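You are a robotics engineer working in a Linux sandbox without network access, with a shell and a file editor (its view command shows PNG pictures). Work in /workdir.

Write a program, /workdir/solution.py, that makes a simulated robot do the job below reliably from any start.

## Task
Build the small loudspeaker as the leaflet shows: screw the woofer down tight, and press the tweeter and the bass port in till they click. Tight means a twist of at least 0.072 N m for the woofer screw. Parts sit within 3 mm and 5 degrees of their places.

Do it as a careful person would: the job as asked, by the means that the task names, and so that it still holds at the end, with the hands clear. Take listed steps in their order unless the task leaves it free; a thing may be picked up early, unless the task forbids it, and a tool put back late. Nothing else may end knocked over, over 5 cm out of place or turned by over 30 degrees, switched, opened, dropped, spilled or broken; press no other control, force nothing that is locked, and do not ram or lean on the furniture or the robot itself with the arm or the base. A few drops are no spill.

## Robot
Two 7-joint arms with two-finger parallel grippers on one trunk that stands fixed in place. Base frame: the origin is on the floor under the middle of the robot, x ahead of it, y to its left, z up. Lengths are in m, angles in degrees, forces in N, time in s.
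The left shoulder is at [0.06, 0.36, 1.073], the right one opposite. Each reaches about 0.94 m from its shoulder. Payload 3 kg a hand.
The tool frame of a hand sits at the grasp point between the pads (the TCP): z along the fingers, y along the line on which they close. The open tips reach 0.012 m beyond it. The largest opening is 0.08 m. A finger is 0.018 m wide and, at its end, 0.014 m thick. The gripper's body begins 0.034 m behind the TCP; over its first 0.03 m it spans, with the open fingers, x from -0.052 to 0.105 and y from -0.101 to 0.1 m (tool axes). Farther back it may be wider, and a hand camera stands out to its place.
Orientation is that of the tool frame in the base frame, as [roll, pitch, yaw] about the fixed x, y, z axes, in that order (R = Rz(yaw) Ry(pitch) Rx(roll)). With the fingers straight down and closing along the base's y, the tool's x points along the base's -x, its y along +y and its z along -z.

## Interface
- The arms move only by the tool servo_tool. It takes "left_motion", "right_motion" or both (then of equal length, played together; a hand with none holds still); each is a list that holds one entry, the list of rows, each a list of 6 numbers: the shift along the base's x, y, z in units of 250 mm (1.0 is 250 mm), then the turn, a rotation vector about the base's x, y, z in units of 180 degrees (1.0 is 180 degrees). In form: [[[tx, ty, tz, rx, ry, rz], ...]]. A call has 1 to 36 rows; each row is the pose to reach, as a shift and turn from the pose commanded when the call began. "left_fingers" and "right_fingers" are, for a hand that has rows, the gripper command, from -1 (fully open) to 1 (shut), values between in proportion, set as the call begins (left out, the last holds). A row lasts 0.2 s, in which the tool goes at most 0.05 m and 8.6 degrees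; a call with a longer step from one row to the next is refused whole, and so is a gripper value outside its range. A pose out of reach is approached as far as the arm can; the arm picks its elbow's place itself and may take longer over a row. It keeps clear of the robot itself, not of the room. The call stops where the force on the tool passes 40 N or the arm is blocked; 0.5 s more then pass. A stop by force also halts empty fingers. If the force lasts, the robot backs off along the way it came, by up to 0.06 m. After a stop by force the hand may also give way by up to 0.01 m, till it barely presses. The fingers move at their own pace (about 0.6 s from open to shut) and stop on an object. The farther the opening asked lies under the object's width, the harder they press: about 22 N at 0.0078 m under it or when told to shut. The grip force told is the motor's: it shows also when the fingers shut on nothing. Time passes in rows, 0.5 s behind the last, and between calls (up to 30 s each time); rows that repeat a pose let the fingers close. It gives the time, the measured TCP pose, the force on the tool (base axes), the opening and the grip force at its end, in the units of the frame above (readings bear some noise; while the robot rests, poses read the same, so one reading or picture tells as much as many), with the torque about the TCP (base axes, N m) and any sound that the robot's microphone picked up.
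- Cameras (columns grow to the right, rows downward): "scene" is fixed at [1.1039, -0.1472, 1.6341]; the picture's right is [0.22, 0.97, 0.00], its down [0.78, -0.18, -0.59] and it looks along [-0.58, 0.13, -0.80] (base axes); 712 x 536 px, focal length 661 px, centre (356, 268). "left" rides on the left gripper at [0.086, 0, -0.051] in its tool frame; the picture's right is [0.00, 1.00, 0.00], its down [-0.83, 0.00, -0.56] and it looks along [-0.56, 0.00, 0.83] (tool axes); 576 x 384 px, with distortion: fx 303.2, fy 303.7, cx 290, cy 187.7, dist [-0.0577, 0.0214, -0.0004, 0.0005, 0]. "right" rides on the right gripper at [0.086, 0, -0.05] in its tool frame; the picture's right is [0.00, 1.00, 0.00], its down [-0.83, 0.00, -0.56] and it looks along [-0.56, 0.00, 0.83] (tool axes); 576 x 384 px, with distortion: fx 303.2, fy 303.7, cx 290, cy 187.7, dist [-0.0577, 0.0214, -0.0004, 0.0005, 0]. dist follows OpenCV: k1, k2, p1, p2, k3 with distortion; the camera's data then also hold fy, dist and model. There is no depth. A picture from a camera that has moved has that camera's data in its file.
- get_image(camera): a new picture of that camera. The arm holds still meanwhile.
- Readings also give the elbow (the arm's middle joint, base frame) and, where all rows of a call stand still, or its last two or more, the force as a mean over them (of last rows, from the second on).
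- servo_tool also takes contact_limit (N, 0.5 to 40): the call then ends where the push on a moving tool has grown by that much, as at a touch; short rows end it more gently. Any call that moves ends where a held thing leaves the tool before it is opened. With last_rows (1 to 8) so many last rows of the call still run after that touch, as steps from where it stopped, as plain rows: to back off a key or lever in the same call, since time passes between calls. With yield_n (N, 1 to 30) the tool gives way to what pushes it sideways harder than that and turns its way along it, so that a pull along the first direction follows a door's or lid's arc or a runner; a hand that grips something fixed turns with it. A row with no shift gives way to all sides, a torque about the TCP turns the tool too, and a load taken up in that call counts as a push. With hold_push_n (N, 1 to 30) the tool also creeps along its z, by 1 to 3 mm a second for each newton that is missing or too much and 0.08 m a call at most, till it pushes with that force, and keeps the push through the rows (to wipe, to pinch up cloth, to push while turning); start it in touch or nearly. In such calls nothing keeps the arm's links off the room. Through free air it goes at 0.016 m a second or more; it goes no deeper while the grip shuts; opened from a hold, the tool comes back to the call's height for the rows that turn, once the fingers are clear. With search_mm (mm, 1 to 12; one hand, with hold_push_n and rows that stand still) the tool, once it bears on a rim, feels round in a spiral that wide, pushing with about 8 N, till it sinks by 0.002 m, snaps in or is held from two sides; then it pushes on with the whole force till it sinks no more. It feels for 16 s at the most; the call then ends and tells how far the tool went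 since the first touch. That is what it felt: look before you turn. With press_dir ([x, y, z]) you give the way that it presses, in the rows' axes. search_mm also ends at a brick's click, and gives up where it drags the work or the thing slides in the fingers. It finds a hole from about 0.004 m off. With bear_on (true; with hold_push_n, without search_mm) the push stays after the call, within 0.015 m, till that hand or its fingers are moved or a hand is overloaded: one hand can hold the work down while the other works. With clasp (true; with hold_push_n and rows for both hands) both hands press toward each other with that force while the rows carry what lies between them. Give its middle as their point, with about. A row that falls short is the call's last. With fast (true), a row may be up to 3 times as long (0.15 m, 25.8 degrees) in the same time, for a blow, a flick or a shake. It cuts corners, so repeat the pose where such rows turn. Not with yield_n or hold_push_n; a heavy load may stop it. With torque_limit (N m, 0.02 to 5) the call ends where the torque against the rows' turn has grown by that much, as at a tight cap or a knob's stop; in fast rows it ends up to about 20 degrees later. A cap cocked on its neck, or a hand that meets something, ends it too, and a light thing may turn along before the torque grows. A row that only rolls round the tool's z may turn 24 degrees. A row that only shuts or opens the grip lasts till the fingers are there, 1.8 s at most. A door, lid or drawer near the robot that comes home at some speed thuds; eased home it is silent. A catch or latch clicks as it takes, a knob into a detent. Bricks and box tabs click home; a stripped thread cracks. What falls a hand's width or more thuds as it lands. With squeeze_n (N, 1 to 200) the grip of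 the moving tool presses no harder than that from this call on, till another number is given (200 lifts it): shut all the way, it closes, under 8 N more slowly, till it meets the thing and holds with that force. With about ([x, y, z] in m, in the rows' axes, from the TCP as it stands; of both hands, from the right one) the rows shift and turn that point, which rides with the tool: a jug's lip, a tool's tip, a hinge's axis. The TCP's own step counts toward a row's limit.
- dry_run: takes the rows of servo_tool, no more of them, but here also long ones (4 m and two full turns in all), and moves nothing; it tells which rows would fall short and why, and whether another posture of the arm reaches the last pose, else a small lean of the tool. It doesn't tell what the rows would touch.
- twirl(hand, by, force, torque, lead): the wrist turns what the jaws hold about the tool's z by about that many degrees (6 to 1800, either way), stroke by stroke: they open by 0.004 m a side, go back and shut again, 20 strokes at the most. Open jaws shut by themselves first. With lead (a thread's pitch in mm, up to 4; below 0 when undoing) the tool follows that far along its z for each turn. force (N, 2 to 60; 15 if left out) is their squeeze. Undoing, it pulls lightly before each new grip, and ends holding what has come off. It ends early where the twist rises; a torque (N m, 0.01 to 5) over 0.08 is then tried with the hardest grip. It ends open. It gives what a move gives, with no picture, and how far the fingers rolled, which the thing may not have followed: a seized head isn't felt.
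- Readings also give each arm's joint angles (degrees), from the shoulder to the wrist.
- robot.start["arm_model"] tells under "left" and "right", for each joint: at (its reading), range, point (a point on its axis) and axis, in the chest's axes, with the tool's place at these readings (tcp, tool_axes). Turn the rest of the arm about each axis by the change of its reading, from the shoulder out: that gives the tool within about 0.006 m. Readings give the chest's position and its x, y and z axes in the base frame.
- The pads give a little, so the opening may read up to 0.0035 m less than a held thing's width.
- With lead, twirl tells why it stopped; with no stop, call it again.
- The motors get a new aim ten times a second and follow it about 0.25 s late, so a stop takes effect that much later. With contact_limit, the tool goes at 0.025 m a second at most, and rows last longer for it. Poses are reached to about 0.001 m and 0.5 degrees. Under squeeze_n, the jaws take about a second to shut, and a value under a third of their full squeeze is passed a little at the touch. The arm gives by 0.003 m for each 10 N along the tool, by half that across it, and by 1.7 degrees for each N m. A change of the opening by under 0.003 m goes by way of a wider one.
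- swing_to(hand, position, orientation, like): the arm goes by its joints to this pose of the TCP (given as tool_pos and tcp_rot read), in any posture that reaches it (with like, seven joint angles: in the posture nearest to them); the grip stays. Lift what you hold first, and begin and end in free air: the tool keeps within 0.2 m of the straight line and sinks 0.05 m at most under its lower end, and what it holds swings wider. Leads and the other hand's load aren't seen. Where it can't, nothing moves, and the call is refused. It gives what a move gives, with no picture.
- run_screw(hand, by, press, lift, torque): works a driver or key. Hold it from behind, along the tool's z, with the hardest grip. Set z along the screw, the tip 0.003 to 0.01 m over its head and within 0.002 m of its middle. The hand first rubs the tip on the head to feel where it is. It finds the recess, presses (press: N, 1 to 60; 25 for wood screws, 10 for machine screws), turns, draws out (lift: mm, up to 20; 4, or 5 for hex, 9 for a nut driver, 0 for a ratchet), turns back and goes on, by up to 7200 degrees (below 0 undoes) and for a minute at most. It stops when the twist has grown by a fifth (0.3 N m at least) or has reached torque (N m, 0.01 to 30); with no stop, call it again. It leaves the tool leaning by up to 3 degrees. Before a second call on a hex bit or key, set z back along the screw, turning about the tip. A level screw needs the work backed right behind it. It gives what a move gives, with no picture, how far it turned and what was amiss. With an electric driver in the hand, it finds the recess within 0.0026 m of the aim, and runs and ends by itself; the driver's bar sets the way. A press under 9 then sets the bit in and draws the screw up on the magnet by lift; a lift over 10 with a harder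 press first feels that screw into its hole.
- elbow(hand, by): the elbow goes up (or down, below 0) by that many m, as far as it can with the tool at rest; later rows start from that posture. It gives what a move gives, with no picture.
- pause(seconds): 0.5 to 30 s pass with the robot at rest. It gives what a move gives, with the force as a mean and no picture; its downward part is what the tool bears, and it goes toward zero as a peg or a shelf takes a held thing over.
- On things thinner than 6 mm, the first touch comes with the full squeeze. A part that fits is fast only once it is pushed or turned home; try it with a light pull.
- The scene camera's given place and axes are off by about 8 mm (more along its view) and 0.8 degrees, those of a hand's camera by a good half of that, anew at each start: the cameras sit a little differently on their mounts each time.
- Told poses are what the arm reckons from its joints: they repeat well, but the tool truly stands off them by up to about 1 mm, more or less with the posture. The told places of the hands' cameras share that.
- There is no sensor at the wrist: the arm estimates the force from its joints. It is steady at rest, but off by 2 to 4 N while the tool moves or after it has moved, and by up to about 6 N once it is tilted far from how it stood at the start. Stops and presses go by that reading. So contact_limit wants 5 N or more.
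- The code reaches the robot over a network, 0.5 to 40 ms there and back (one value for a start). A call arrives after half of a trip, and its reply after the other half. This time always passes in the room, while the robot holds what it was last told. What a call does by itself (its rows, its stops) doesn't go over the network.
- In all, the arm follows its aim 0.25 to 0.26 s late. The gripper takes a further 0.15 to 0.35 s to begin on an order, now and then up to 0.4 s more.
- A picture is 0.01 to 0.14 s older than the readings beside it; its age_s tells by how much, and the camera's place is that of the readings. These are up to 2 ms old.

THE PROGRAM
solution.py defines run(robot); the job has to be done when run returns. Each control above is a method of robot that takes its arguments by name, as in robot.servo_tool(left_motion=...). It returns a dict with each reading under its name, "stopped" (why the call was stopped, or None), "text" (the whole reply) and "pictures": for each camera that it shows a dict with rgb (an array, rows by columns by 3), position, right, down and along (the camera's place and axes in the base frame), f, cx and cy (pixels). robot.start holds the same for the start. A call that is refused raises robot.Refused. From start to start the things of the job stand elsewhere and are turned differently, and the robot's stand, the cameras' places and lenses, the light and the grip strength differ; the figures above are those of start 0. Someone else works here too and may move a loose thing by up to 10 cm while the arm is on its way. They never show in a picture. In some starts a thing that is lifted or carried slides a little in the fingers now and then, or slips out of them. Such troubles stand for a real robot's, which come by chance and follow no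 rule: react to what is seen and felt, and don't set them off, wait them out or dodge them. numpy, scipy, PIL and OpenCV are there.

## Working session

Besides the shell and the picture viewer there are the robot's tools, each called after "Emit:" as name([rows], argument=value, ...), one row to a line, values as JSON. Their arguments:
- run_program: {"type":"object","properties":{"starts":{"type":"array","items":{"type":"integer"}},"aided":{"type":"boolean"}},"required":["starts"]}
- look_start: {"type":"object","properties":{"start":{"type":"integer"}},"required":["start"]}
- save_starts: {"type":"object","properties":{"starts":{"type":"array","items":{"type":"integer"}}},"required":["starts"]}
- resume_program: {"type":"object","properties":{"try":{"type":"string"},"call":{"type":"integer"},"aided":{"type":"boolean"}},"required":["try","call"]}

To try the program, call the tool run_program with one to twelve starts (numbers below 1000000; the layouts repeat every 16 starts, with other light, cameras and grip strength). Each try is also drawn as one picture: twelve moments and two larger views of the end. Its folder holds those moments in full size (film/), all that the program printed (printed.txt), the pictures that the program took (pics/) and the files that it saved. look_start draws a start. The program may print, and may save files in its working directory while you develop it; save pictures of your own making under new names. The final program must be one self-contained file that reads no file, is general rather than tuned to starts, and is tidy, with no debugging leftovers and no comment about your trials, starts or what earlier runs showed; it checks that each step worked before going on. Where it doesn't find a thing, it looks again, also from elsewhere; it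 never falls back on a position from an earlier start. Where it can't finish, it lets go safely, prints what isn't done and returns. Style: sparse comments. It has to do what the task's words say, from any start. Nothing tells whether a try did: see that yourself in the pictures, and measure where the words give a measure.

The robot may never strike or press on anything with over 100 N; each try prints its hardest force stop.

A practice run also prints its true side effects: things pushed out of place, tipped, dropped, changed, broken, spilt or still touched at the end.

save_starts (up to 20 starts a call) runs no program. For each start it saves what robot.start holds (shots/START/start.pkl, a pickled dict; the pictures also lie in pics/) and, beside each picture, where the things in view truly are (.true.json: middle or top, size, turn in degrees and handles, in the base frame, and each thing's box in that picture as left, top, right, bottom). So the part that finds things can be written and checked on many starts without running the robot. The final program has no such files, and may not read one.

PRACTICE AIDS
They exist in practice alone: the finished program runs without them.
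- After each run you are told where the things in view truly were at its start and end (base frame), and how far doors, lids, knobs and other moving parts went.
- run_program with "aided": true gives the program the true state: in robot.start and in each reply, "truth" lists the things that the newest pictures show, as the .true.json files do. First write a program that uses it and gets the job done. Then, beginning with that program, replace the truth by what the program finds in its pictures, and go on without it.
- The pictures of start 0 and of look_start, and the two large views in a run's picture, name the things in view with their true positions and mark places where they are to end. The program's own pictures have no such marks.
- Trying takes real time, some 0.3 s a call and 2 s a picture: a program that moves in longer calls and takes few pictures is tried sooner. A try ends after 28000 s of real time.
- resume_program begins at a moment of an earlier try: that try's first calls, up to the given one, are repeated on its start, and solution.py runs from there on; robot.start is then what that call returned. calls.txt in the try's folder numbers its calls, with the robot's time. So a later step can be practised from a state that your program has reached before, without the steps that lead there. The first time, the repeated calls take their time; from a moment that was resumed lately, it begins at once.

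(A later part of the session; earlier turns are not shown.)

```bash
cd /workdir && sed -n 420,720p src/f_job.py
```

```text
    def make_room(self, target, grip):
        """Moves what keeps the hands from a thing; tells whether there was a way to."""
        bench = self.bench
        loose = [thing for thing in bench.things if thing.kind in ('port', 'tweeter')
                 and thing is not target and thing.upright and self.ways_to_take(thing)]
        plans = [sorted(self.room_plans(target, grip, base, loose), key=lambda plan: plan[0])[:25]
                 for base in bench.things if base.kind in HEAVY and bench.train(base)[-1].kind in GRIPS]
        for _, base, place, movers, keep_free in sorted(sum(plans, []), key=lambda plan: plan[0]):
            things, goals = bench.obstacles(*movers, *bench.train(base)) + bench.slid(base, place), []
            for thing in movers:
                goals.append(self.handy_spot(thing, things + bench.slid(base, base), keep_free))
                if goals[-1] is None:
                    break
                things.append(goals[-1])
            else:
                if self.ways_to_take(target, things, grip=grip) \
                        and (movers if place is base else self.ways_to_drag(base, place)):
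                    for thing, goal in zip(movers, goals):
                        self.set_down(self.take(thing), [goal])
                    if place is not base:
                        self.homes.setdefault(base.kind, replace(base))
                        self.drag(base, place)
                    return True
        return False


# ---------------------------------------------------------------- the job

class Job(Handler):
    def __init__(self, robot):
        super().__init__(robot)
        self.mapped = self.checked = False
        self.checks = 0
        self.notes = []

    def fetch(self, kind):
        """The arm that holds a thing of a kind, which it takes if need be."""
        for arm in self.arms:
            if arm.held and arm.held.kind == kind:
                return arm
        self.empty_hands()
        for _ in range(4):
            things = self.bench.all(kind) or [self.bench.one(kind)]
            efforts = [effort(ways[0][1][None])[0] if ways else np.inf for ways in map(self.ways_to_take, things)]
            if min(efforts) < np.inf:
                thing = things[np.argmin(efforts)]
                if kind == 'driver' and thing.upright:
                    self.homes[kind] = replace(thing)
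                return self.take(thing)
            aims = [(thing, grip_for(thing)) for thing in things] + [
                (thing, LOOSE_GRIPS[kind]) for thing in things if kind in LOOSE_GRIPS and not thing.upright]
            if not any(map(self.lay_out, things)) and not any(itertools.starmap(self.make_room, aims)):
                break
        for thing in things:
            if kind == 'screw' and thing.upright and self.ways_to_take(thing, grip=SKEW_GRIP):
                return self.take(thing, SKEW_GRIP)
        raise NoWay('no room to take the %s' % kind)

    def empty_hands(self):
        for arm in self.arms:
            if arm.held and arm.held.kind == 'driver':
                self.stow_driver()
            elif arm.held:
                things = self.bench.obstacles()
                spots = self.roomy_spots(Thing(arm.held.kind, np.r_[arm.load.p[:2], TABLE]), things)
                self.set_down(arm, (spot for spot in spots if self.ways_to_take(spot, things)))

    def comb(self, arm):
        """Turns a screw that lies across the fingers along them, by drawing its shaft over the cabinet's edge."""
        cabinet, way = self.bench.one('cabinet'), np.sign(arm.lean)
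        side, along, slant, height = grid((0, 180), (-85, -48, 0, 48, 85), (20, 28, 36), range(8, 14)).T
        pitch = arm.lean - way * slant
        poses = np.c_[np.zeros((len(side), 3)), cabinet.yaw + side + 90 * (1 + way), pitch, 0 * side]
        outward = np.outer(np.cos(np.radians(side)), cabinet.R[:, 0])
        beyond = height * np.tan(np.radians(np.minimum(way * pitch, 30))) - 2
        poses[:, :3] = cabinet.world(np.c_[0 * side, along, 100 + height] * MM) + outward * (55 - beyond[:, None]) * MM
        poses[:, :3] -= axes(poses) @ arm.pinch
        things = [thing for thing in self.bench.obstacles() if thing is not cabinet]
        costs = slant / 20 + height / 2 + np.abs(along) / 60
        for _, end in choose([arm], poses, costs, hand_balls(arm.opening), things, [cabinet], count=4):
            start = shifted(end, turn(end[3])[:, 0] * way * -0.026)
            if self.reach(arm, start):
                before = cabinet.p
                with suppress(Trouble):
                    self.bench.locate([arm.view()], cabinet, arm.load)
                arm.servo([start] * 4, squeeze_n=4)
                arm.servo(between(start, shifted(end, cabinet.p - before), 1.2 * MM), contact_limit=20)
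                arm.fingers(0)
                arm.rise(0.02)
                arm.held = pitched(arm.held, arm.lean - end[4] + np.clip(end[4], -30, 30), (arm.pinch, np.eye(3)))
                return arm.see_held(arm.view(), self.bench.others())

    def gauge_beside(self, arm, seat, yaw):
        cabinet = self.bench.one('cabinet')
        for outward in ((1.42, 1, 0), (1, 1.42, 0)):
            spot = seat.at() * outward + UP * 0.1
            if self.choose_release(arm, placings(arm.held, arm.pose, cabinet.world(spot), [cabinet.yaw + yaw]), np.zeros(1)):
                self.aim(arm, cabinet, spot, yaw)
                if arm.gauge(cabinet.world(spot)):
                    return
                self.empty_hands()
                raise Trouble('the screw sat askew in the fingers')

    def fit(self, seats):
        """Sets a part into one of the seats."""
        bench, kind = self.bench, seats[0].kind
        arm, cabinet = self.fetch(kind), bench.one('cabinet')
        if kind == 'screw' and 46 < abs(arm.lean) < 100:
            self.comb(arm)
        seats = sorted(seats, key=lambda seat: length(cabinet.world(seat.at()) - arm.pose[:3]))
        yaws = range(0, 360, {'woofer': 90, 'screw': 8}.get(kind, 15))
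        lifts = np.arange(2, 8.5) if kind == 'screw' else np.arange(0, 20, 2)
        try:
            number, yaw, lift = self.way_to_place(arm, cabinet, [seat.at(seat.proud) for seat in seats], yaws, lifts * MM)
        except NoWay:
            self.empty_hands()
            raise
        seat = seats[number]
        if kind == 'screw':
            self.gauge_beside(arm, seat, yaw)
        self.tried.add(seat)
        clicks = arm.clicks
        self.insert(arm, cabinet, seat.at(seat.mouth - seat.foot[2]), yaw, seat.depth - (lift or -MM))
        held, width = arm.held, arm.opening
        self.release(arm)
        view = arm.view()
        bench.locate([view], cabinet, bench.rider(seat))
        bench.check_seat(seat, [view])
        if seat not in bench.filled:
            arm.take_back(held, width)
            raise Trouble('the %s is not in its place' % kind)
        if seat in (TWEETER, PORT) and arm.clicks > clicks:
            bench.fast.add(seat)

    def press_home(self, seat):
        cabinet = self.bench.one('cabinet')
        self.empty_hands()
        top = seat.at(SOLIDS[seat.kind][-1].surface()[:, 2].max() / MM)
        poses = np.array([[*cabinet.world(top + UP * 0.015), cabinet.yaw + yaw, 0, 0] for yaw in (-90, 90)])
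        arms = sorted(self.arms, key=lambda arm: length(arm.pose[:3] - poses[0, :3]))
        ways = [way for arm in arms for way in choose([arm], poses, np.zeros(2), hand_balls(0.022),
                                                      self.bench.obstacles(seat), [self.bench.table])]
        if not ways:
            raise NoWay('no way to press the %s' % seat.kind)
        arm, pose = ways[0]
        self.travel(arm, shifted(pose, UP * 0.017), 0.022)
        self.bench.locate([arm.view()], cabinet)
        clicks = arm.clicks
        arm.feel(cabinet.world(top + UP * 0.017) - arm.pose[:3], 3 * MM)
        for _ in range(12):
            if arm.clicks > clicks or arm.read('wrist_force')[2] > 28 \
                    or arm.servo(np.linspace(arm.pose, shifted(arm.pose, -UP * 1.5 * MM), 4)[1:]):
                break
        arm.rise(0.03)
        if arm.clicks == clicks:
            self.bench.filled.discard(seat)
            raise Trouble('the %s did not click' % seat.kind)
        self.bench.fast.add(seat)

    def run_down(self, arm, head):
        """Leans the driver on a screw, which starts it, and follows till it stalls; tells whether it did."""
        arm.sink(head + UP * 2 * MM)
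        arm.feel(-UP * 10 * MM, limit=6)
        top, stops, loaded = arm.pose[2], [], False
        for _ in range(12):
            feed = np.outer(np.arange(1, 31), -UP) * (0.09 if loaded else 0.11) * MM
            loaded = not arm.servo([shifted(arm.pose, by) for by in feed], contact_limit=10 if loaded else 16)
            sunk = head[2] - arm.load.p[2]
            if sunk > 0.013:
                break
            if not loaded:
                deep = top - arm.pose[2] > 3.2 * MM or sunk > 5.7 * MM
                stops.append((sunk, deep))
                if deep and len(stops) > 1 and stops[-2][1] and sunk - stops[-2][0] < 0.7 * MM:
                    return True
                if len(stops) > 3 and sunk - stops[-4][0] < 0.7 * MM:
                    break
        return False

    def drive(self, seat):
        arm = self.fetch('driver')
        if arm.held.R[2, 2] > -0.96:
            return self.stow_driver()
        cabinet, head = self.bench.one('cabinet'), seat.at(seat.proud + 20)
        yaw = self.way_to_place(arm, cabinet, [head], range(0, 360, 15))[1]
        for _ in range(2):
            self.aim(arm, cabinet, head, yaw)
            stalled = self.run_down(arm, cabinet.world(head))
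            arm.rise(0.028)
            if stalled:
                self.bench.fast.add(seat)
                self.checked = False
                return
        self.bench.filled.discard(seat)
        raise Trouble('the driver did not take the screw')

    def stow_driver(self):
        arm, stand = self.fetch('driver'), self.bench.one('stand')
        home = self.homes.get('driver', stand).yaw - stand.yaw
        for turns in ((0,), (-20, -10, 10, 20), range(0, 360, 15)):
            with suppress(NoWay):
                yaw = self.way_to_place(arm, stand, [HOLSTER], np.add(turns, home))[1]
                break
        else:
            raise NoWay('no way to put the driver back')
        self.insert(arm, stand, UP * 0.07, yaw, 0.07 - HOLSTER[2])
        driver = Thing('driver', stand.world(HOLSTER), turn(self.release(arm).yaw))
        self.bench.things.append(driver)
        self.bench.locate([arm.view()], driver)

    def check_screws(self):
        """Looks at the heads from the side; one that stands proud is to be driven again."""
        bench = self.bench
        views = self.close_views(bench.one('cabinet').world([0, 0, 0.112]), pitch=-15)
        proud = set()
        for seat in SCREWS:
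            share, screw = bench.in_seat(seat, views)
            if share > LIKELY and screw.p[2] - bench.rider(seat).p[2] > 1.2 * MM:
                proud.add(seat)
        self.checks += 1
        if self.checks < 3:
            bench.fast -= proud
        elif proud:
            self.notes.append('a screw still looks proud of the woofer')
        self.checked = True

    def astray(self, kind):
        return kind in self.homes and not self.bench.fast and any(
            displacement(thing, self.homes[kind]) > 0.6 for thing in self.bench.all(kind))

    def put_back(self, kind):
        base, home = self.bench.one(kind), self.homes[kind]
        if self.failures > 2:
            self.notes.append('the %s is not back in its place' % self.homes.pop(kind).kind)
            return
        if kind == 'stand':
            home.R = base.R
        self.empty_hands()
        self.drag(base, home)

    def steps(self):
        """What is left to do, in order: (words, action) pairs."""
        filled, fast = self.bench.filled, self.bench.fast
        empty = [seat for seat in SCREWS if seat not in filled]
        loose = [seat for seat in SCREWS if seat not in fast]
        stowed = any(driver.upright for driver in self.bench.all('driver'))
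        steps = [
            (WOOFER not in filled, 'set the woofer in', lambda: self.fit([WOOFER])),
            (empty, 'put the screws in', lambda: self.fit(empty)),
            (self.astray('cabinet'), 'put the cabinet back', lambda: self.put_back('cabinet')),
            (self.astray('stand'), "put the driver's stand back", lambda: self.put_back('stand')),
            (loose, 'drive the screws', lambda: self.drive(loose[0])),
            (not stowed, 'put the driver back', self.stow_driver),
            (not self.checked, 'check the screws', self.check_screws),
            (TWEETER not in filled, 'set the tweeter in', lambda: self.fit([TWEETER])),
            (TWEETER not in fast, 'press the tweeter home', lambda: self.press_home(TWEETER)),
            (PORT not in filled, 'set the bass port in', lambda: self.fit([PORT])),
            (PORT not in fast, 'press the bass port home', lambda: self.press_home(PORT)),
        ]
        return [(words, action) for due, words, action in steps if due]

    def attempt(self, action, *arguments):
        try:
            action(*arguments)
            return True
        except Exception as trouble:
            print('Setback: %s.' % trouble)
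            return False

    def advance(self):
        if not self.mapped:
            self.look_round()
            self.mapped = True
        if self.failures > 2:
            self.empty_hands()
        for _, action in self.steps()[:1]:
            action()

    def let_go(self, arm):
        if arm.held:
            arm.feel(UP * (TABLE - arm.load.bounds()[0][2]), 0.01)
            self.release(arm)

    def build(self):
        for _ in range(60):
            if not self.steps() or self.failures > 6:
                break
            self.mapped = self.attempt(self.advance)
            self.failures = 0 if self.mapped else self.failures + 1
        self.attempt(self.empty_hands)
        for arm in self.arms:
            self.attempt(self.let_go, arm)
        for arm in sorted(self.arms, key=lambda arm: arm.pose[2]):
            self.attempt(self.park, arm)
        undone = [words for words, _ in self.steps()] + self.notes
        print('Not done: %s.' % '; '.join(undone) if undone else 'The loudspeaker is built.')


def run(robot):
    Job(robot).build()
```

```bash
cd /workdir && cat src/e_arm.py src/d4_bench.py
```

```text
# ---------------------------------------------------------------- the arms

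PARKED = {'left': [0.50, 0.31, 1.29], 'right': [0.48, -0.38, 1.20]}


class Arm:
    def __init__(self, robot, side, readings):
        self.robot, self.side, self.readings = robot, side, readings
        self.sign = 1 if side == 'left' else -1
        self.chain = Chain(robot.start['arm_model'][side], np.array(robot.start['chest position']))
        self.home = np.r_[PARKED[side], 0, 0, 0]
        self.mount = np.zeros(6)
        self.held = self.pinch = None
        self.yaw = self.clicks = 0

    def read(self, name):
        return np.array(self.readings['%s_%s' % (self.side, name)], float)

    @property
    def pose(self):
        R = Rotation.from_euler('xyz', self.read('tcp_rot'), degrees=True).as_matrix()
        angles = Rotation.from_matrix(R @ DOWN).as_euler('ZYX', degrees=True)
        return self.unwound(np.r_[self.read('tool_pos'), angles])

    @property
    def joints(self):
        return np.radians(self.read('joint angles'))

    def unwound(self, poses):
        """The same poses with the yaw near the last one commanded, or else inside the wrist's range."""
        poses = np.array(poses, float)
        low = -180 - 85 * self.sign
        change = (poses[..., 3] - self.yaw + 180) % 360 - 180
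        poses[..., 3] = np.where(np.abs(change) < 30, self.yaw + change, (poses[..., 3] - low) % 360 + low)
        return poses

    def strain(self, poses, things):
        """How awkward each pose is; infinite where it is out of reach or the arm would touch."""
        q, reached = self.chain.solve(poses, self.joints, self.pose)
        twisted = reached & (np.abs(q[:, 4]) > np.radians(70))
        if twisted.any():
            reached[twisted] = self.chain.solve(shifted(poses[twisted], UP * 0.25), q[twisted], poses[twisted])[1]
        spare = np.degrees(np.minimum(q - self.chain.limits[:, 0], self.chain.limits[:, 1] - q)).min(1)
        gap = clearance(self.chain.balls(q), things, 0.03)
        cost = np.maximum(0, [12 - spare, *([[50], [22]] - np.degrees(q.T[[3, 5]]))]).T @ [1 / 8, 1 / 8, 1 / 5]
        cost += (0.03 - gap) / 0.015
        cost += (q[:, 2] / 0.9) ** 2 + np.maximum(0, 0.1 - self.sign * poses[:, 1]) * 2 + 0.3 * (self.sign > 0)
        return np.where(reached & (gap > SAFE), cost, np.inf)

    @property
    def opening(self):
        return float(self.read('grip_width'))

    @property
    def frame(self):
        pose = self.pose
        return pose[:3], axes(pose)

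    @property
    def load(self):
        """What the hand holds, in the base frame."""
        return self.held.carried(*self.frame)

    @property
    def lean(self):
        """How far the top of the held thing is tipped toward the camera."""
        return np.degrees(np.arctan2(self.held.R[0, 2], -self.held.R[2, 2]))

    def balls(self):
        return np.vstack([hand_balls(self.opening)] + ([as_balls(self.held.surface())] if self.held else []))

    def servo(self, poses, opening=None, **options):
        start, poses = self.pose, np.atleast_2d(poses)
        turns = turn_between(axes(start), axes(poses)) / 180
        options[self.side + '_motion'] = [np.c_[(poses[:, :3] - start[:3]) / 0.25, turns].tolist()]
        if opening is not None:
            options[self.side + '_fingers'] = float(np.clip(1 - opening / 0.04, -1, 1))
        reply = self.robot.servo_tool(**options)
        self.readings.update(reply)
        self.yaw = poses[-1, 3]
        self.clicks += 'snap' in reply['text']
        stopped = reply['stopped'] or ''
        if self.held and (self.opening < 0.8 * MM or 'left the tool' in stopped):
            kind, self.held = self.held.kind, None
            self.servo([self.pose] * 3, self.opening + 0.01)
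            raise Trouble('the %s left the fingers' % kind)
        if 'was blocked' in stopped:
            raise Trouble('the %s arm was blocked' % self.side)
        return stopped

    def move(self, *corners, step=0.04, opening=None):
        rows, last = [], self.pose
        for corner in corners:
            if length(corner - last) > 1e-4:
                rows += [*between(last, corner, step, 6.3), corner]
            last = corner
        rows = rows[:-1] or [last]
        for first in range(0, len(rows), 26):
            stopped = self.servo(rows[first:first + 26], opening)
            if stopped:
                raise Trouble('the %s arm was stopped: %s' % (self.side, stopped))
        if length(self.pose[:3] - last[:3]) > 6 * MM or length(turn_between(axes(self.pose), axes(last))) > 4:
            raise NoWay('the %s arm fell short' % self.side)

    def swing_home(self):
        """Goes by its joints to the parking place, in the plainest posture; tells whether it could."""
        plain = self.chain.solve(self.home[None], np.radians([0, -10, 0, 110, 0, 80, 0]), self.home)[0][0]
        try:
            reply = self.robot.swing_to(hand=self.side, position=self.home[:3].tolist(), orientation=[180, 0, 180],
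                                        like=np.degrees(plain).tolist())
        except self.robot.Refused:
            return False
        self.readings.update(reply)
        return True

    def retreat(self, things):
        """Leaves an awkward posture: up as far as the elbow has room, then home, if need be with the hand levelled."""
        way = between(self.pose, shifted(self.pose, UP * max(0, 1.2 - self.pose[2])), 0.015)
        room = clearance(self.chain.balls(self.chain.solve(way, self.joints, self.pose)[0]), things) > 0
        self.servo(way[:max(1, np.argmin([*(room | (way[:, 2] < 1.05)), False]))])
        if not self.swing_home():
            self.servo(np.linspace(self.pose, self.pose * [1, 1, 1, 0.8, 0, 0], 21)[1:])
            self.swing_home()

    def rise(self, by, step=0.015):
        self.servo(between(self.pose, shifted(self.pose, UP * by), step))

    def sink(self, spot, stages=3):
        """Brings the foot of the held thing down to a spot in steps, each taking up the last one's error."""
        for z in np.linspace(self.load.p[2], spot[2], stages + 1)[1:]:
            error = np.r_[spot[:2], z] - self.load.p
            if length(error[:2]) < 0.3 * MM:
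                error[:2] = 0
            self.servo(between(self.pose, shifted(self.pose, error), 4 * MM))

    def feel(self, by, step=1.2 * MM, limit=7.0):
        """Shifts the hand downward until something is in the way; tells whether it got all the way."""
        goal = self.pose[:3] + by
        for _ in range(6):
            start = self.pose
            stopped = self.servo(between(start, shifted(start, by), max(step, length(by) / 34)), contact_limit=limit)
            by = UP * (goal[2] - self.pose[2])
            if -by[2] < (0.5 if stopped else 1.8) * MM:
                return True
            if not stopped or 'passed its limit' in stopped or start[2] - self.pose[2] < 0.4 * MM:
                break
        return False

    def gauge(self, spot):
        """Touches a level spot with the held thing's foot, which tells how far along the line of sight that is.

        Tells whether the thing is held about as thought."""
        self.sink(spot + UP * 4 * MM, 1)
        touched = not self.feel(-UP * 10 * MM)
        sight = self.held.p - EYE
        shift = sight * (spot[2] - self.load.p[2]) / (self.frame[1] @ sight)[2]
        self.rise(0.016)
        if touched and length(shift) < 6 * MM:
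            self.held.p, self.pinch = self.held.p + shift, self.pinch + shift
            return True
        return False

    def fingers(self, opening):
        for _ in range(3):
            before = self.opening
            self.servo([self.pose] * 5, opening, squeeze_n=200)
            if abs(self.opening - opening) < MM or opening == 0 and self.read('grasp_force') > 12 \
                    and abs(self.opening - before) < 0.5 * MM:
                break

    def take_back(self, held, width):
        """Grips a screw again if it has clung to a pad."""
        if held.kind == 'screw':
            self.fingers(0)
            self.held = held if abs(self.opening - width) < 2.5 * MM else None

    def view(self, masked=False):
        """A new picture; masked leaves out the held thing like the fingers."""
        picture = self.robot.get_image(camera=self.side)['pictures'][self.side]
        p, R = self.frame
        fingers = [Thing('finger', p + R[:, 1] * side * self.opening / 2, R * [side, side, 1]) for side in (-1, 1)]
        return View(picture, self.mount, fingers + ([self.load] if masked and self.held else []))

    def see_gripped(self, view, others):
        """Finds how closing the fingers has moved a thing."""
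        p, R = self.frame
        share, seen = refine(self.load, [view], others, spread_of(0.6, 0.4, 0.1, 0.7, 1, 2), (p + R @ self.pinch, R))
        if share > LIKELY:
            self.held = seen.within(p, R)

    def see_held(self, view, others):
        """Finds how a thing has slid or tipped in the fingers."""
        p, R = self.frame
        fit = (refit_screw if self.held.kind == 'screw' else refit)(self.load, [view], others, (p + R @ self.pinch, R))
        if fit[0] < FAINT:
            raise Trouble('the %s does not show in the fingers' % self.held.kind)
        self.held = fit[1].within(p, R)


# ---------------------------------------------------------------- the map of the table

@dataclass(frozen=True)
class Seat:
    """A part's place in the cabinet (mm): its foot when home, how much higher it first rests, and the hole's mouth."""
    kind: str
    foot: tuple
    proud: float
    mouth: float

    def at(self, above=0.0):
        return np.add(self.foot, UP * above) * MM

    @property
    def depth(self):
        return (self.mouth - self.foot[2] - self.proud) * MM


WOOFER = Seat('woofer', (0, 0, 66), 0, 100)
SCREWS = [Seat('screw', (x, y, 87), 5, 103) for x, y in ((-31, -31), (31, 31), (-31, 31), (31, -31))]
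TWEETER = Seat('tweeter', (0, 67.5, 85), 1, 100)
PORT = Seat('port', (0, -67.5, 40), 1, 100)
SEATS = [WOOFER, *SCREWS, TWEETER, PORT]
HOLSTER = np.array([0, 0, 6]) * MM
PARTS = ('woofer', 'port', 'tweeter', 'screw')
HEAVY = ('cabinet', 'stand')


class Bench:
    def __init__(self):
        self.things, self.doubts = [], []
        self.filled, self.fast = set(), set()
        self.table = Thing('table', np.array([1.02, 0, TABLE]))
        self.corners, self.floor = None, np.zeros((0, 2), np.float32)

    def all(self, kind):
        return [thing for thing in self.things if thing.kind == kind]

    def one(self, kind):
        if not self.all(kind):
            raise Trouble('the %s is not in sight' % kind)
        return self.all(kind)[0]

    def lacking(self, kind, held):
        """How many parts of a kind are neither in the cabinet, nor on the map, nor among the held kinds."""
        empty = [seat for seat in SEATS if seat.kind == kind and seat not in self.filled]
        return max(0, len(empty) - len(self.all(kind)) - held.count(kind))

    def rider(self, seat):
        cabinet = self.one('cabinet')
        return Thing(seat.kind, cabinet.world(seat.at(seat.proud * (seat not in self.fast))), cabinet.R)

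    def train(self, base):
        """A heavy thing and what moves with it; the last of them is its handle."""
        return [base] + [driver for driver in self.all('driver') if base.kind == 'stand' and driver.upright]

    def slid(self, base, goal):
        return [thing.within(base.p, base.R).carried(goal.p, goal.R) for thing in self.train(base)]

    def others(self, *without):
        """What may hide a thing or show behind it."""
        seats = [seat for seat in SEATS if seat in self.filled and seat not in without]
        return [thing for thing in self.things if thing.kind in LOOKS and thing not in without] + [
            self.rider(seat) for seat in seats]

    def obstacles(self, *without):
        """All but the table; the parts in the cabinet go with it."""
        seats = SEATS if any(thing.kind == 'cabinet' for thing in without) else ()
        return self.others(*without, *seats) + self.all('wall') + [thing for _, thing in self.doubts]

    def room(self, points):
        """How far the points keep inside the part of the table that is in use."""
        return min(min(cv2.pointPolygonTest(self.floor, tuple(point), True) for point in points[:, :2]) + 0.025,
                   (points[:, :2] - self.corners[0]).min(), (self.corners[1] - points[:, :2]).min())

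    def find_cabinet(self, views):
        riders = [self.rider(seat) for seat in self.filled]
        fits = [near(cabinet, views, riders, 8, (-3, 0, 3)) for cabinet in self.all('cabinet')]
        share, cabinet = best(search('cabinet', views, [], TABLE, 1, 1, fits) or [(0, None)])
        if share < LIKELY:
            raise Trouble('the cabinet is not in sight')
        ways = [refine(spun(cabinet, angle), views, riders, spread_of(3, 3, 3, 0, 0, 2)) for angle in (0, 180)]
        if self.filled:
            ways = [(thing.R[:, 0] @ self.one('cabinet').R[:, 0], thing) for _, thing in ways]
        cabinet = best(ways)[1]
        return replace(cabinet, p=np.r_[cabinet.p[:2], TABLE])

    def align(self, views):
        """Takes up each view's own small error by shifting it till the cabinet shows where the map has it."""
        cabinet = self.one('cabinet')
        for view in views:
            share, seen = refine(cabinet, [view], self.others(cabinet), spread_of(3, 3, 0, 0, 0, 1), width=4)
            if share > SURE:
                view.eye = view.eye + cabinet.p - seen.p

    def map_large(self, views, held):
        """Finds all but the parts anew; held lists the kinds that are in a hand."""
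        cabinet, before = self.find_cabinet(views), self.things
        self.things, self.doubts = [cabinet], []
        self.align(views)
        for kind in ('leaflet', 'stand', 'driver', 'block', 'rack', 'hand driver'):
            if kind in held:
                continue
            fits = [self.in_stand(views)] if kind == 'driver' and self.all('stand') else []
            if not fits or fits[0][0] < LIKELY:
                fits = search(kind, views, self.others(), TABLE, 1 if kind == 'leaflet' else self.on_table())
            self.things += [thing for share, thing in fits[:1] if share > LIKELY] or [
                thing for thing in before if thing.kind == kind and kind not in GRIPS]
            if kind == 'leaflet':
                self.corners = table_top(views, self.others())
        back = max([0.44] + [thing.bounds()[1][1] - 0.17 for thing in self.all('leaflet')])
        self.things.append(Thing('wall', np.array([0, back + 0.07, TABLE])))

    def on_table(self):
        return ((FIELD > self.corners[0] - 0.005) & (FIELD < self.corners[1])).all(-1)

    def in_stand(self, views):
        stand = self.one('stand')
        return near(Thing('driver', stand.world(HOLSTER), stand.R), views, self.others(), 3, range(0, 360, 15))

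    def search_part(self, kind, views, region, count, guesses):
        """Fits of parts on the table or on the cabinet, best first; one counts more that stands where it stood."""
        known = self.others()
        top = (self.one('cabinet').distance(level_at(TABLE + 0.01).reshape(-1, 3)) < 0).reshape(region.shape)
        fits = [weighed(near(guess, views, known, 3), views, known) for guess in guesses if guess.kind == kind]
        fits = [(share + 0.1 * (share > 0.2), thing) for share, thing in fits]
        for level, where in ((TABLE, region & ~top), (TABLE + 0.1, region & top)):
            fits = search(kind, views, known, level, where, count, fits)
        return [fit for fit in fits if (centre(fit[1])[:2] > self.corners[0] - 3 * MM).all()]

    def map_parts(self, views, before, held, sure):
        """Finds the loose parts; those that are not sure enough, and screws that have moved, become doubts."""
        def plain(screw):
            return stands(screw) and (not len(self.floor) or any(length(screw.p - old.p) < 4 * MM for old in before))

        region = self.on_table() & (length(FIELD - self.one('cabinet').p[:2]) < 0.4)
        for kind in PARTS:
            count = self.lacking(kind, held)
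            fits = self.search_part(kind, views, region, count, before)[:count + 5] if count else []
            self.things += [thing for share, thing in fits[:count] if share > sure and (kind != 'screw' or plain(thing))]
            if self.lacking(kind, held):
                self.doubts += [(share, thing) for share, thing in fits if share > 0.18 and thing not in self.things]
        outlines = [thing.outline()[:, :2] for thing in self.others()]
        self.floor = cv2.convexHull(np.float32(np.vstack([self.floor, *outlines])))[:, 0]

    def search_near(self, doubt, views):
        """The best fit, if any, that close views give at or near a doubtful part."""
        spot = centre(doubt)
        if doubt.kind == 'screw':
            return [search_screw(views, self.others(), TABLE + 0.1 * (spot[2] > TABLE + 0.08), spot[:2])]
        return self.search_part(doubt.kind, views, length(FIELD - spot[:2]) < 0.02, 1, [])[:1]

    def in_seat(self, seat, views):
        """How well a part shows at a seat, and where it is."""
        rider, others = self.rider(seat), self.others(seat)
        turns = [(0, 0, 0)]
        if seat is WOOFER:
            turns += [(0, 0, yaw) for yaw in span(42, 6)]
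        elif seat in SCREWS and seat not in self.fast:
            turns += [turn(way) @ [12, 0, 0] for way in range(0, 360, 45)]
        starts = [nudged(rider, spread_of(0, 0, 0, *by), rider.world(UP * seat.depth), np.eye(3)) for by in turns]
        start = best([slide(start, views, others, changes_of(z=span(1))) for start in starts], 0.05)[1]
        return track(start, views, others, spread_of(0.7, 0.7, 1.5, 1, 1, 2), changes_of(z=range(-5, 11)))

    def check_seat(self, seat, views):
        """Notes whether a seat is filled; a part that sits askew in it counts as loose."""
        share, part = self.in_seat(seat, views)
        rider = self.rider(seat)
        off = part.within(rider.p, rider.R)
        if share > (FAIR if seat in SCREWS and len(views) > 1 else SURE):
            beside = length(off.world(UP * seat.depth)[:2]) > 3 * MM
            if beside or off.p[2] > 3 * MM or seat is WOOFER and abs(off.yaw) > 2.5:
                self.things.append(part)
            else:
                self.filled.add(seat)

    def locate(self, views, thing, *held):
        """Brings the place of a thing that rests up to date."""
        turning = np.clip(np.degrees(1.5 * MM / LOOKS[thing.kind].radius), 2, 6)
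        changes = changes_of(span(7), span(7), yaw=span(9 * (thing.kind == 'stand'), 3))
        share, seen = track(thing, views, self.others(thing) + list(held), spread_of(1.5, 1.5, 0, 0, 0, turning),
                            changes, (centre(thing), np.eye(3)))
        if share < (FAINT if not thing.upright else LIKELY if thing.kind in ('screw', 'cabinet') else FAIR):
            raise Trouble('the %s is not where it was seen' % thing.kind)
        thing.p, thing.R = seen.p, seen.R
```

```bash
cd /workdir && cat src/d1_looks.py src/d3_search.py
```

```text
# ---------------------------------------------------------------- what things look like

# Brightness and warmth (red less blue); metal may show as anything.
PAINTS = {'grey': (0.55, 0.05), 'black': (0.1, 0.0), 'hole': (0.1, 0.0), 'beige': (1.0, 0.15), 'yellow': (0.55, 0.75),
          'wood': (0.66, 0.44), 'walnut': (0.32, 0.25), 'red': (0.3, 0.5), 'metal': (0.6, 0.0), 'finger': (0.0, 0.0)}
COLOURS = np.array(list(PAINTS.values()))
GREY, METAL, FINGER = (list(PAINTS).index(name) for name in ('grey', 'metal', 'finger'))


def lathe(paint, *profile, at=(0, 0)):
    """The bands of a turned shape, from (radius, height) pairs in mm."""
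    return [(paint, (*at, r0, z0, r1, z1 + 0.01 * (z0 == z1))) for (r0, z0), (r1, z1) in zip(profile, profile[1:])]


def bores(wall, floor, across, low, high, places):
    """Holes through a brick; one without a floor is open below."""
    return [face for at in places for face in lathe(wall, (across / 2, high), (across / 2, low), at=at)
            + (lathe(floor, (across / 2, low), (0, low), at=at) if floor else [])]


def brick(paint, *size, at=(0, 0)):
    return [(paint, box(*size, at))]


class Look:
    """A thing's painted faces and the edges that they may show."""

    def __init__(self, spacing, *groups):
        faces = sorted(sum(groups, []), key=lambda face: isinstance(face[1], Solid))
        self.paints = np.array([list(PAINTS).index(paint) for paint, _ in faces])
        self.bands = np.array([shape for _, shape in faces if not isinstance(shape, Solid)]).reshape(-1, 6) * MM
        bricks = [shape for _, shape in faces if isinstance(shape, Solid)]
        self.middles = np.array([shape.middle for shape in bricks]).reshape(-1, 3)
        self.halves = np.array([shape.half for shape in bricks]).reshape(-1, 3)
        self.holes = self.bands[(self.bands[:, 2] == self.bands[:, 4]) & (self.bands[:, 3] > self.bands[:, 5]), :3]
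        self.spacing = spacing * MM
        edges = []
        for x, y, r, z in np.unique(np.vstack([self.bands[:, :4], self.bands[:, [0, 1, 4, 5]]]), axis=0):
            if r:
                angles = np.linspace(0, 2 * np.pi, max(12, int(2 * np.pi * r / self.spacing)), endpoint=False)
                c, s = np.cos(angles), np.sin(angles)
                edges.append(np.c_[x + r * c, y + r * s, z + 0 * c, -s, c, 0 * c])
        for middle, half in zip(self.middles, self.halves):
            edges += [self.line(middle + a * half, middle + b * half)
                      for a, b in itertools.combinations(CORNERS, 2) if a @ b == 1]
        edges = np.vstack(edges)
        self.edges = edges[np.sort(np.unique(edges[:, :3].round(4), axis=0, return_index=True)[1])]
        low, high = self.edges[:, :3].min(0), self.edges[:, :3].max(0)
        self.centre, self.radius = (low + high) / 2, length(high - low) / 2

    def line(self, a, b):
        count = int(length(b - a) / self.spacing) + 1
        points = a + np.outer(np.arange(count) + 0.5, b - a) / count
        return np.c_[points, np.tile((b - a) / length(b - a), (count, 1))]

    def contours(self, eye):
        """Points and directions of the edges, with the limbs of the round faces as seen from eye."""
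        edges = [self.edges]
        for x, y, r0, z0, r1, z1 in self.bands[np.abs(self.bands[:, 5] - self.bands[:, 3]) > 1.5 * MM]:
            share = (r0 + (r1 - r0) * (eye[2] - z0) / (z1 - z0)) / np.hypot(eye[0] - x, eye[1] - y)
            for side in (-1, 1) if abs(share) < 1 else ():
                angle = np.arctan2(eye[1] - y, eye[0] - x) + side * np.arccos(share)
                edges.append(self.line(*(np.array([x + r * np.cos(angle), y + r * np.sin(angle), z])
                                         for r, z in ((r0, z0), (r1, z1)))))
        return np.hsplit(np.vstack(edges), 2)

    def cast(self, eye, rays):
        """How far along each ray the first face lies, and which one it is."""
        x, y, r0, z0, r1, z1 = self.bands.T
        dx, dy, dz = rays.T[..., None]
        slope = (r1 - r0) / (z1 - z0)
        r = r0 + slope * (eye[2] - z0)
        a = dx ** 2 + dy ** 2 - (slope * dz) ** 2
        b = (eye[0] - x) * dx + (eye[1] - y) * dy - r * slope * dz
        with np.errstate(all='ignore'):
            root = np.sqrt(b * b - a * ((eye[0] - x) ** 2 + (eye[1] - y) ** 2 - r * r))
            both = np.array([root - b, -root - b]) / a
            z = eye[2] + both * dz
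            bands = np.where((both > 0) & ((z - z0) * (z - z1) <= 0), both, np.inf).min(0)
            middle, half = (self.middles - eye) / rays[:, None], np.abs(self.halves / rays[:, None])
            enter, leave = (middle - half).max(2), (middle + half).min(2)
        solid = (enter < leave) & (enter > 0)
        for x, y, r in self.holes:
            solid &= np.hypot(eye[0] + enter * dx - x, eye[1] + enter * dy - y) > r
        depths = np.c_[bands, np.where(solid, enter, np.inf)]
        return depths.min(1), depths.argmin(1)


SQUARE = grid((-1, 1), (-1, 1))
LOOKS = {
    'cabinet': Look(3, brick('walnut', 110, 200, 0, 88), brick('grey', 110, 200, 88, 99.99),
                    brick('beige', 110, 200, 99.99, 100), bores('grey', 'hole', 52.2, 88, 100, [(0, 0)]),
                    bores('grey', 'hole', 30.3, 88, 100, [(0, 67.5)]), bores('grey', 'hole', 26.3, 88, 100, [(0, -67.5)]),
                    bores('hole', 'hole', 5, 88, 100, SQUARE * 31)),
    'woofer': Look(2.5, lathe('grey', (0, 0), (22, 0), (22, 16)), lathe('black', (22, 16), (25, 34)),
                   brick('black', 74, 74, 34, 37), bores('black', None, 6, 34, 37, SQUARE * 31),
                   lathe('black', (29, 37), (29, 45), (26.5, 46.5), (22.5, 44)), lathe('yellow', (22.5, 44), (8, 37.8)),
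                   lathe('black', (8, 37.8), (6.5, 40.2), (3.5, 42), (0, 42.7))),
    'tweeter': Look(2, lathe('grey', (0, 0), (14.8, 0), (14.8, 15.2)),
                    lathe('black', (14.8, 15.2), (21, 15.2), (21, 25), (19.7, 25.7), (10, 19.4)),
                    lathe('grey', (10, 19.4), (7.8, 22.5), (4, 24.5), (0, 25.3))),
    'port': Look(2, lathe('black', (0, 0), (12.6, 0), (12.6, 60.2), (17.9, 60.2), (17.9, 65), (0, 65))),
    'screw': Look(0.8, lathe('metal', (0, 0), (2.4, 0), (2.4, 16), (4.25, 16), (4.25, 19.1), (3.6, 20), (2.6, 20), (0, 18))),
    'driver': Look(2.5, lathe('metal', (0, 0), (2.9, 5), (2.9, 92.5)), lathe('black', (2.9, 92.5), (14, 92.5), (14, 115.5)),
                   brick('yellow', 41.6, 31, 115.5, 217.5), brick('yellow', 31, 41.6, 115.5, 217.5),
                   *[lathe('yellow', (0, 116), (5.3, 116), (5.3, 217), (0, 217), at=at) for at in SQUARE * 15.5],
                   brick('black', 41.62, 26.4, 125.4, 190.3), brick('red', 7.5, 18, 99.3, 107.3, at=(0, -22))),
    'stand': Look(3, brick('wood', 105, 70, 0, 70), bores('hole', 'hole', 10, 60, 70, [(0, 0)])),
    'block': Look(3, brick('wood', 144, 36, 0, 24), bores('hole', 'hole', 4.7, 14, 24, grid((-54, -18, 18, 54), (0,)))),
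    'hand driver': Look(3, lathe('yellow', (0, 0), (9, 1), (14, 8), (16, 18)),
                        lathe('black', (16, 18), (16, 45), (11, 78)), lathe('yellow', (11, 78), (12, 98), (3, 103)),
                        lathe('metal', (2.5, 103), (2.5, 195), (0, 204))),
    'rack': Look(4, brick('wood', 116, 208, 0, 27)),
    'leaflet': Look(6, brick('beige', 426, 308, 0, 2, at=(0, 158))),
    'finger': Look(9, brick('finger', 20, 16, -10, 13, at=(0, 7.5)), brick('finger', 23, 26, -45, -6, at=(0, 18))),
}


def centre(thing):
    return thing.world(LOOKS[thing.kind].centre)


# ---------------------------------------------------------------- searching the table

CELL = 2 * MM
FIELD = np.stack(np.meshgrid(np.arange(0.24, 1.06, CELL), np.arange(-0.3, 0.6, CELL), indexing='ij'), -1)
TONES = np.c_[np.log(COLOURS[:, 0] + 0.05), 2 * COLOURS[:, 1] / (COLOURS[:, 0] + 0.1)]


@dataclass
class Rest:
    """A way to lie still: the height (mm) that shows best from above, the turn after which it looks the same,
    its tilt and its spin about its own axis."""
    height: float
    period: float = 360
    tilt: float = 0
    spin: float = 0


RESTS = {
    'cabinet': [Rest(100, 180)], 'leaflet': [Rest(0, 360, 60, 90)], 'stand': [Rest(70, 180)], 'rack': [Rest(27, 180)],
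    'block': [Rest(24, 180), Rest(36, 180, 90, 90)], 'hand driver': [Rest(22, 360, 90)],
    'driver': [Rest(42, 360, 90, spin) for spin in (0, 180, -90)],
    'woofer': [Rest(38, 90), Rest(35, 360, 66), Rest(14, 90, 180)],
    'port': [Rest(60, 1), Rest(22, 360, 85), Rest(30, 1, 180)],
    'tweeter': [Rest(22, 1), Rest(24, 360, 68), Rest(14, 1, 180)],
    'screw': [Rest(18, 1), Rest(4, 360, 81), Rest(4, 1, 180)],
}


def level_at(height):
    return np.insert(FIELD, 2, height, axis=2)


def overhead(views, masks, height):
    """The views' mean tones on a level plane, against the table's and without what the masks hide; and where seen."""
    points = level_at(height)
    total, count = 0, 0
    for view, mask in zip(views, masks):
        pixels = view.pixels(points)
        free = sample(mask, pixels)[..., None] * view.shows(pixels)[..., None]
        total, count = total + free * sample(view.tones, pixels), count + free
    tones = (total / count.clip(0.5))[count[..., 0] >= count.max() / 3]
    table = np.median(tones[tones[:, 1] <= np.percentile(tones[:, 1], 30)], 0)
    return np.float32((total - table * count) / (count + 0.3)), count[..., 0] > 0.5


def table_top(views, things):
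    """Two opposite corners of the table, as far as it shows bare."""
    picture, seen = overhead(views, [view.mask(things) for view in views], TABLE)
    bright, warm, speck = np.moveaxis(picture, -1, 0)
    bare = seen & (np.abs(bright) < 0.3) & (np.abs(warm) < 0.04) & (speck < 0.003)
    points = FIELD[cv2.morphologyEx(np.uint8(bare), cv2.MORPH_OPEN, np.ones((7, 7))) > 0]
    if len(points) < 3000:
        raise Trouble('the table is not in sight')
    return np.percentile(points, [0.1, 99.9], axis=0)


def contrasts(tones):
    return np.tanh((tones - cv2.GaussianBlur(tones, (0, 0), 4)) * np.float32([5, 8]))


def from_above(thing, height):
    """Contrasts of a thing seen from above, round its centre, as far as they lie near a height."""
    look = LOOKS[thing.kind]
    steps = span(look.radius + 6 * CELL, CELL)
    eye = centre(thing) + UP * 5
    depths, faces = look.cast((eye - thing.p) @ thing.R, (grid(steps, steps, (-5,)) + 1e-7) @ thing.R)
    hit = np.isfinite(depths).reshape(len(steps), -1)
    tones = (TONES[look.paints[faces]] - TONES[GREY]).reshape(*hit.shape, 2) * hit[..., None]
    sharp = np.abs(eye[2] - 5 * depths - height).reshape(hit.shape) < 0.04
    return contrasts(np.float32(tones)) * cv2.dilate(np.uint8(sharp), np.ones((11, 11)))[..., None]


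def summits(score, count):
    tops = np.argwhere((score >= cv2.dilate(score, np.ones((13, 13)))) & (score > 0))
    return [tuple(top) for top in tops[np.argsort(-score[tuple(tops.T)])[:count]]]


def resting(kind, rest, level, spot=(0, 0)):
    """A thing at rest on a level, with its centre over a spot."""
    model = Thing(kind, np.zeros(3), turn(0, rest.tilt) @ turn(rest.spin))
    height = level - model.world(LOOKS[kind].edges[:, :3])[:, 2].min() * (kind != 'leaflet')
    return replace(model, p=np.r_[spot - centre(model)[:2], height])


def seeds(kind, rest, views, masks, level, region, count):
    """Poses in a region of the field where it looks most like a thing at rest on a level."""
    model = resting(kind, rest, level)
    template = from_above(model, level + rest.height * MM)
    picture = overhead(views, masks, level + rest.height * MM)[0]
    size = len(template)
    yaws = np.arange(0, rest.period, min(15, 900 / size))
    if kind == 'screw':
        scores = (cv2.GaussianBlur(picture[..., 2], (0, 0), 1) - 1.5 * cv2.GaussianBlur(picture[..., 2], (0, 0), 9))[None]
    else:
        picture = contrasts(picture[..., :2])
        turned = [cv2.warpAffine(template, cv2.getRotationMatrix2D((size // 2,) * 2, yaw, 1), (size, size)) for yaw in yaws]
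        scores = np.array([sum(cv2.filter2D(picture[..., i], -1, each[..., i], borderType=cv2.BORDER_CONSTANT)
                               for i in (0, 1)) for each in turned])
    for top in summits(scores.max(0) * region, count):
        yield model.carried(np.r_[FIELD[top], 0], turn(yaws[scores[:, top[0], top[1]].argmax()]))


def spun(thing, angle):
    return nudged(thing, spread_of(0, 0, 0, 0, 0, angle), centre(thing), np.eye(3))


def near(thing, views, others, reach, angles=(0,)):
    """The best fit within reach (mm) of a thing that rests, turned by one of the angles: (share, thing)."""
    steps = span(reach, max(1, reach / 10))
    every = 1 + len(LOOKS[thing.kind].edges) // 150
    thing = best(slide(spun(thing, angle), views, others, changes_of(steps, steps), every=every) for angle in angles)[1]
    fit = refine(thing, views, others, spread_of(3, 3, 0, 0, 0, 5))
    # A fallen thing may lean on another; a screw on the table would then rather be fitted to its shadow.
    if thing.kind in GRIPS and not thing.upright and (thing.kind != 'screw' or thing.p[2] > TABLE + 0.08):
        fit = best([fit, refine(fit[1], views, others, spread_of(3, 3, 3, 8, 8, 8), width=5)], 0.06)
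    return fit


def weighed(fit, views, known):
    """A fit counts less where little of the thing shows, and not at all inside another thing."""
    share, thing = fit
    seen = sum(len(Edges(view, thing, known)) for view in views)
    apart = clearance(as_balls(thing.surface()), known) > -(3.5 if thing.kind in GRIPS else 10) * MM
    return share * apart * seen / (seen + 50), thing


def stands(thing):
    return thing.upright and thing.p[2] < TABLE + 0.01


def ranked(fits):
    """The fits that do not overlap better ones, best first."""
    fits = sorted(fits, key=lambda fit: -fit[0] - 0.06 * stands(fit[1]))
    centres = [centre(thing)[:2] for _, thing in fits]
    return [(share, thing) for i, (share, thing) in enumerate(fits)
            if all(length(centres[i] - other) > LOOKS[thing.kind].radius for other in centres[:i])]


def search(kind, views, known, level, region, count=1, fits=()):
    """Adds fits of a kind of thing, resting in any way on a level, till so many are good."""
    masks = [view.mask(known, level) for view in views]
    for rest in RESTS[kind]:
        fits = ranked(fits)
        if sum(share > SURE - 0.1 * (kind == 'screw' and stands(thing)) for share, thing in fits) >= count:
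            break
        angles = (-3, 0, 3) if rest.period > 1 else (0,)
        if rest.tilt and rest.period > 1 and LOOKS[kind].radius < 0.06:
            angles = range(0, 360, 15)
        reach = 40 if kind == 'leaflet' else 10 if rest.tilt else 6
        fits += [weighed(near(seed, views, known, reach, angles), views, known)
                 for seed in seeds(kind, rest, views, masks, level, region, 2 + 3 * count)]
    return ranked(fits)


def glints(view, known, level):
    """Positive where a close view shows the fine contrasts of bare metal, negative where it is plain."""
    bright = view.tones[..., 0]
    power = cv2.GaussianBlur((bright - cv2.GaussianBlur(bright, (0, 0), 2.5)) ** 2, (0, 0), 1)
    mask = view.mask(known, level)
    for thing in known:
        for pixel in Edges(view, thing, [other for other in known if other is not thing]).at:
            cv2.circle(mask, tuple(np.int32(pixel)), 7, 0, -1)
    return (power / (power + 0.04 ** 2) - 0.35) * mask


def covered(screw, views, images, shifts):
    """How much of the views' glints a screw covers (square cm) after each of some shifts."""
    total, middle = np.zeros(len(shifts)), centre(screw)
    for view, image in zip(views, images):
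        canvas = np.zeros(image.shape, np.uint8)
        for solid in SOLIDS['screw']:
            cv2.fillConvexPoly(canvas, cv2.convexHull(np.int32(view.pixels(screw.world(solid.surface())).round())), 1)
        pixels = np.argwhere(canvas)[:, ::-1] + (view.pixels(middle + shifts) - view.pixels(middle))[:, None]
        if pixels.size:
            total += sample(image, pixels).sum(1) * (100 * length(middle - view.eye) / view.focal[0]) ** 2
    return total


def search_screw(views, known, level, spot):
    """The best fit of a screw that rests near a spot of a level, judged by its edges and by the glints that it covers."""
    images = [glints(view, known, level) for view in views]
    standing, lying, on_head = (resting('screw', rest, level, spot) for rest in RESTS['screw'])
    groups = [[spun(lying, angle) for angle in range(first, first + 90, 10)] for first in range(0, 360, 90)]
    shifts, fits = grid(span(18, 1.5), span(18, 1.5), (0,)) * MM, []
    for group in [[standing], [on_head], *groups]:
        scores = np.array([covered(screw, views, images, shifts) for screw in group])
        pose, shift = np.unravel_index(scores.argmax(), scores.shape)
        start = replace(group[pose], p=group[pose].p + shifts[shift])
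        share, screw = weighed(near(start, views, known, 2, (-8, 0, 8) if len(group) > 1 else (0,)), views, known)
        fits.append((share and share + 0.15 * covered(screw, views, images, np.zeros((1, 3)))[0] - 0.07, screw))
    return best(fits)
```

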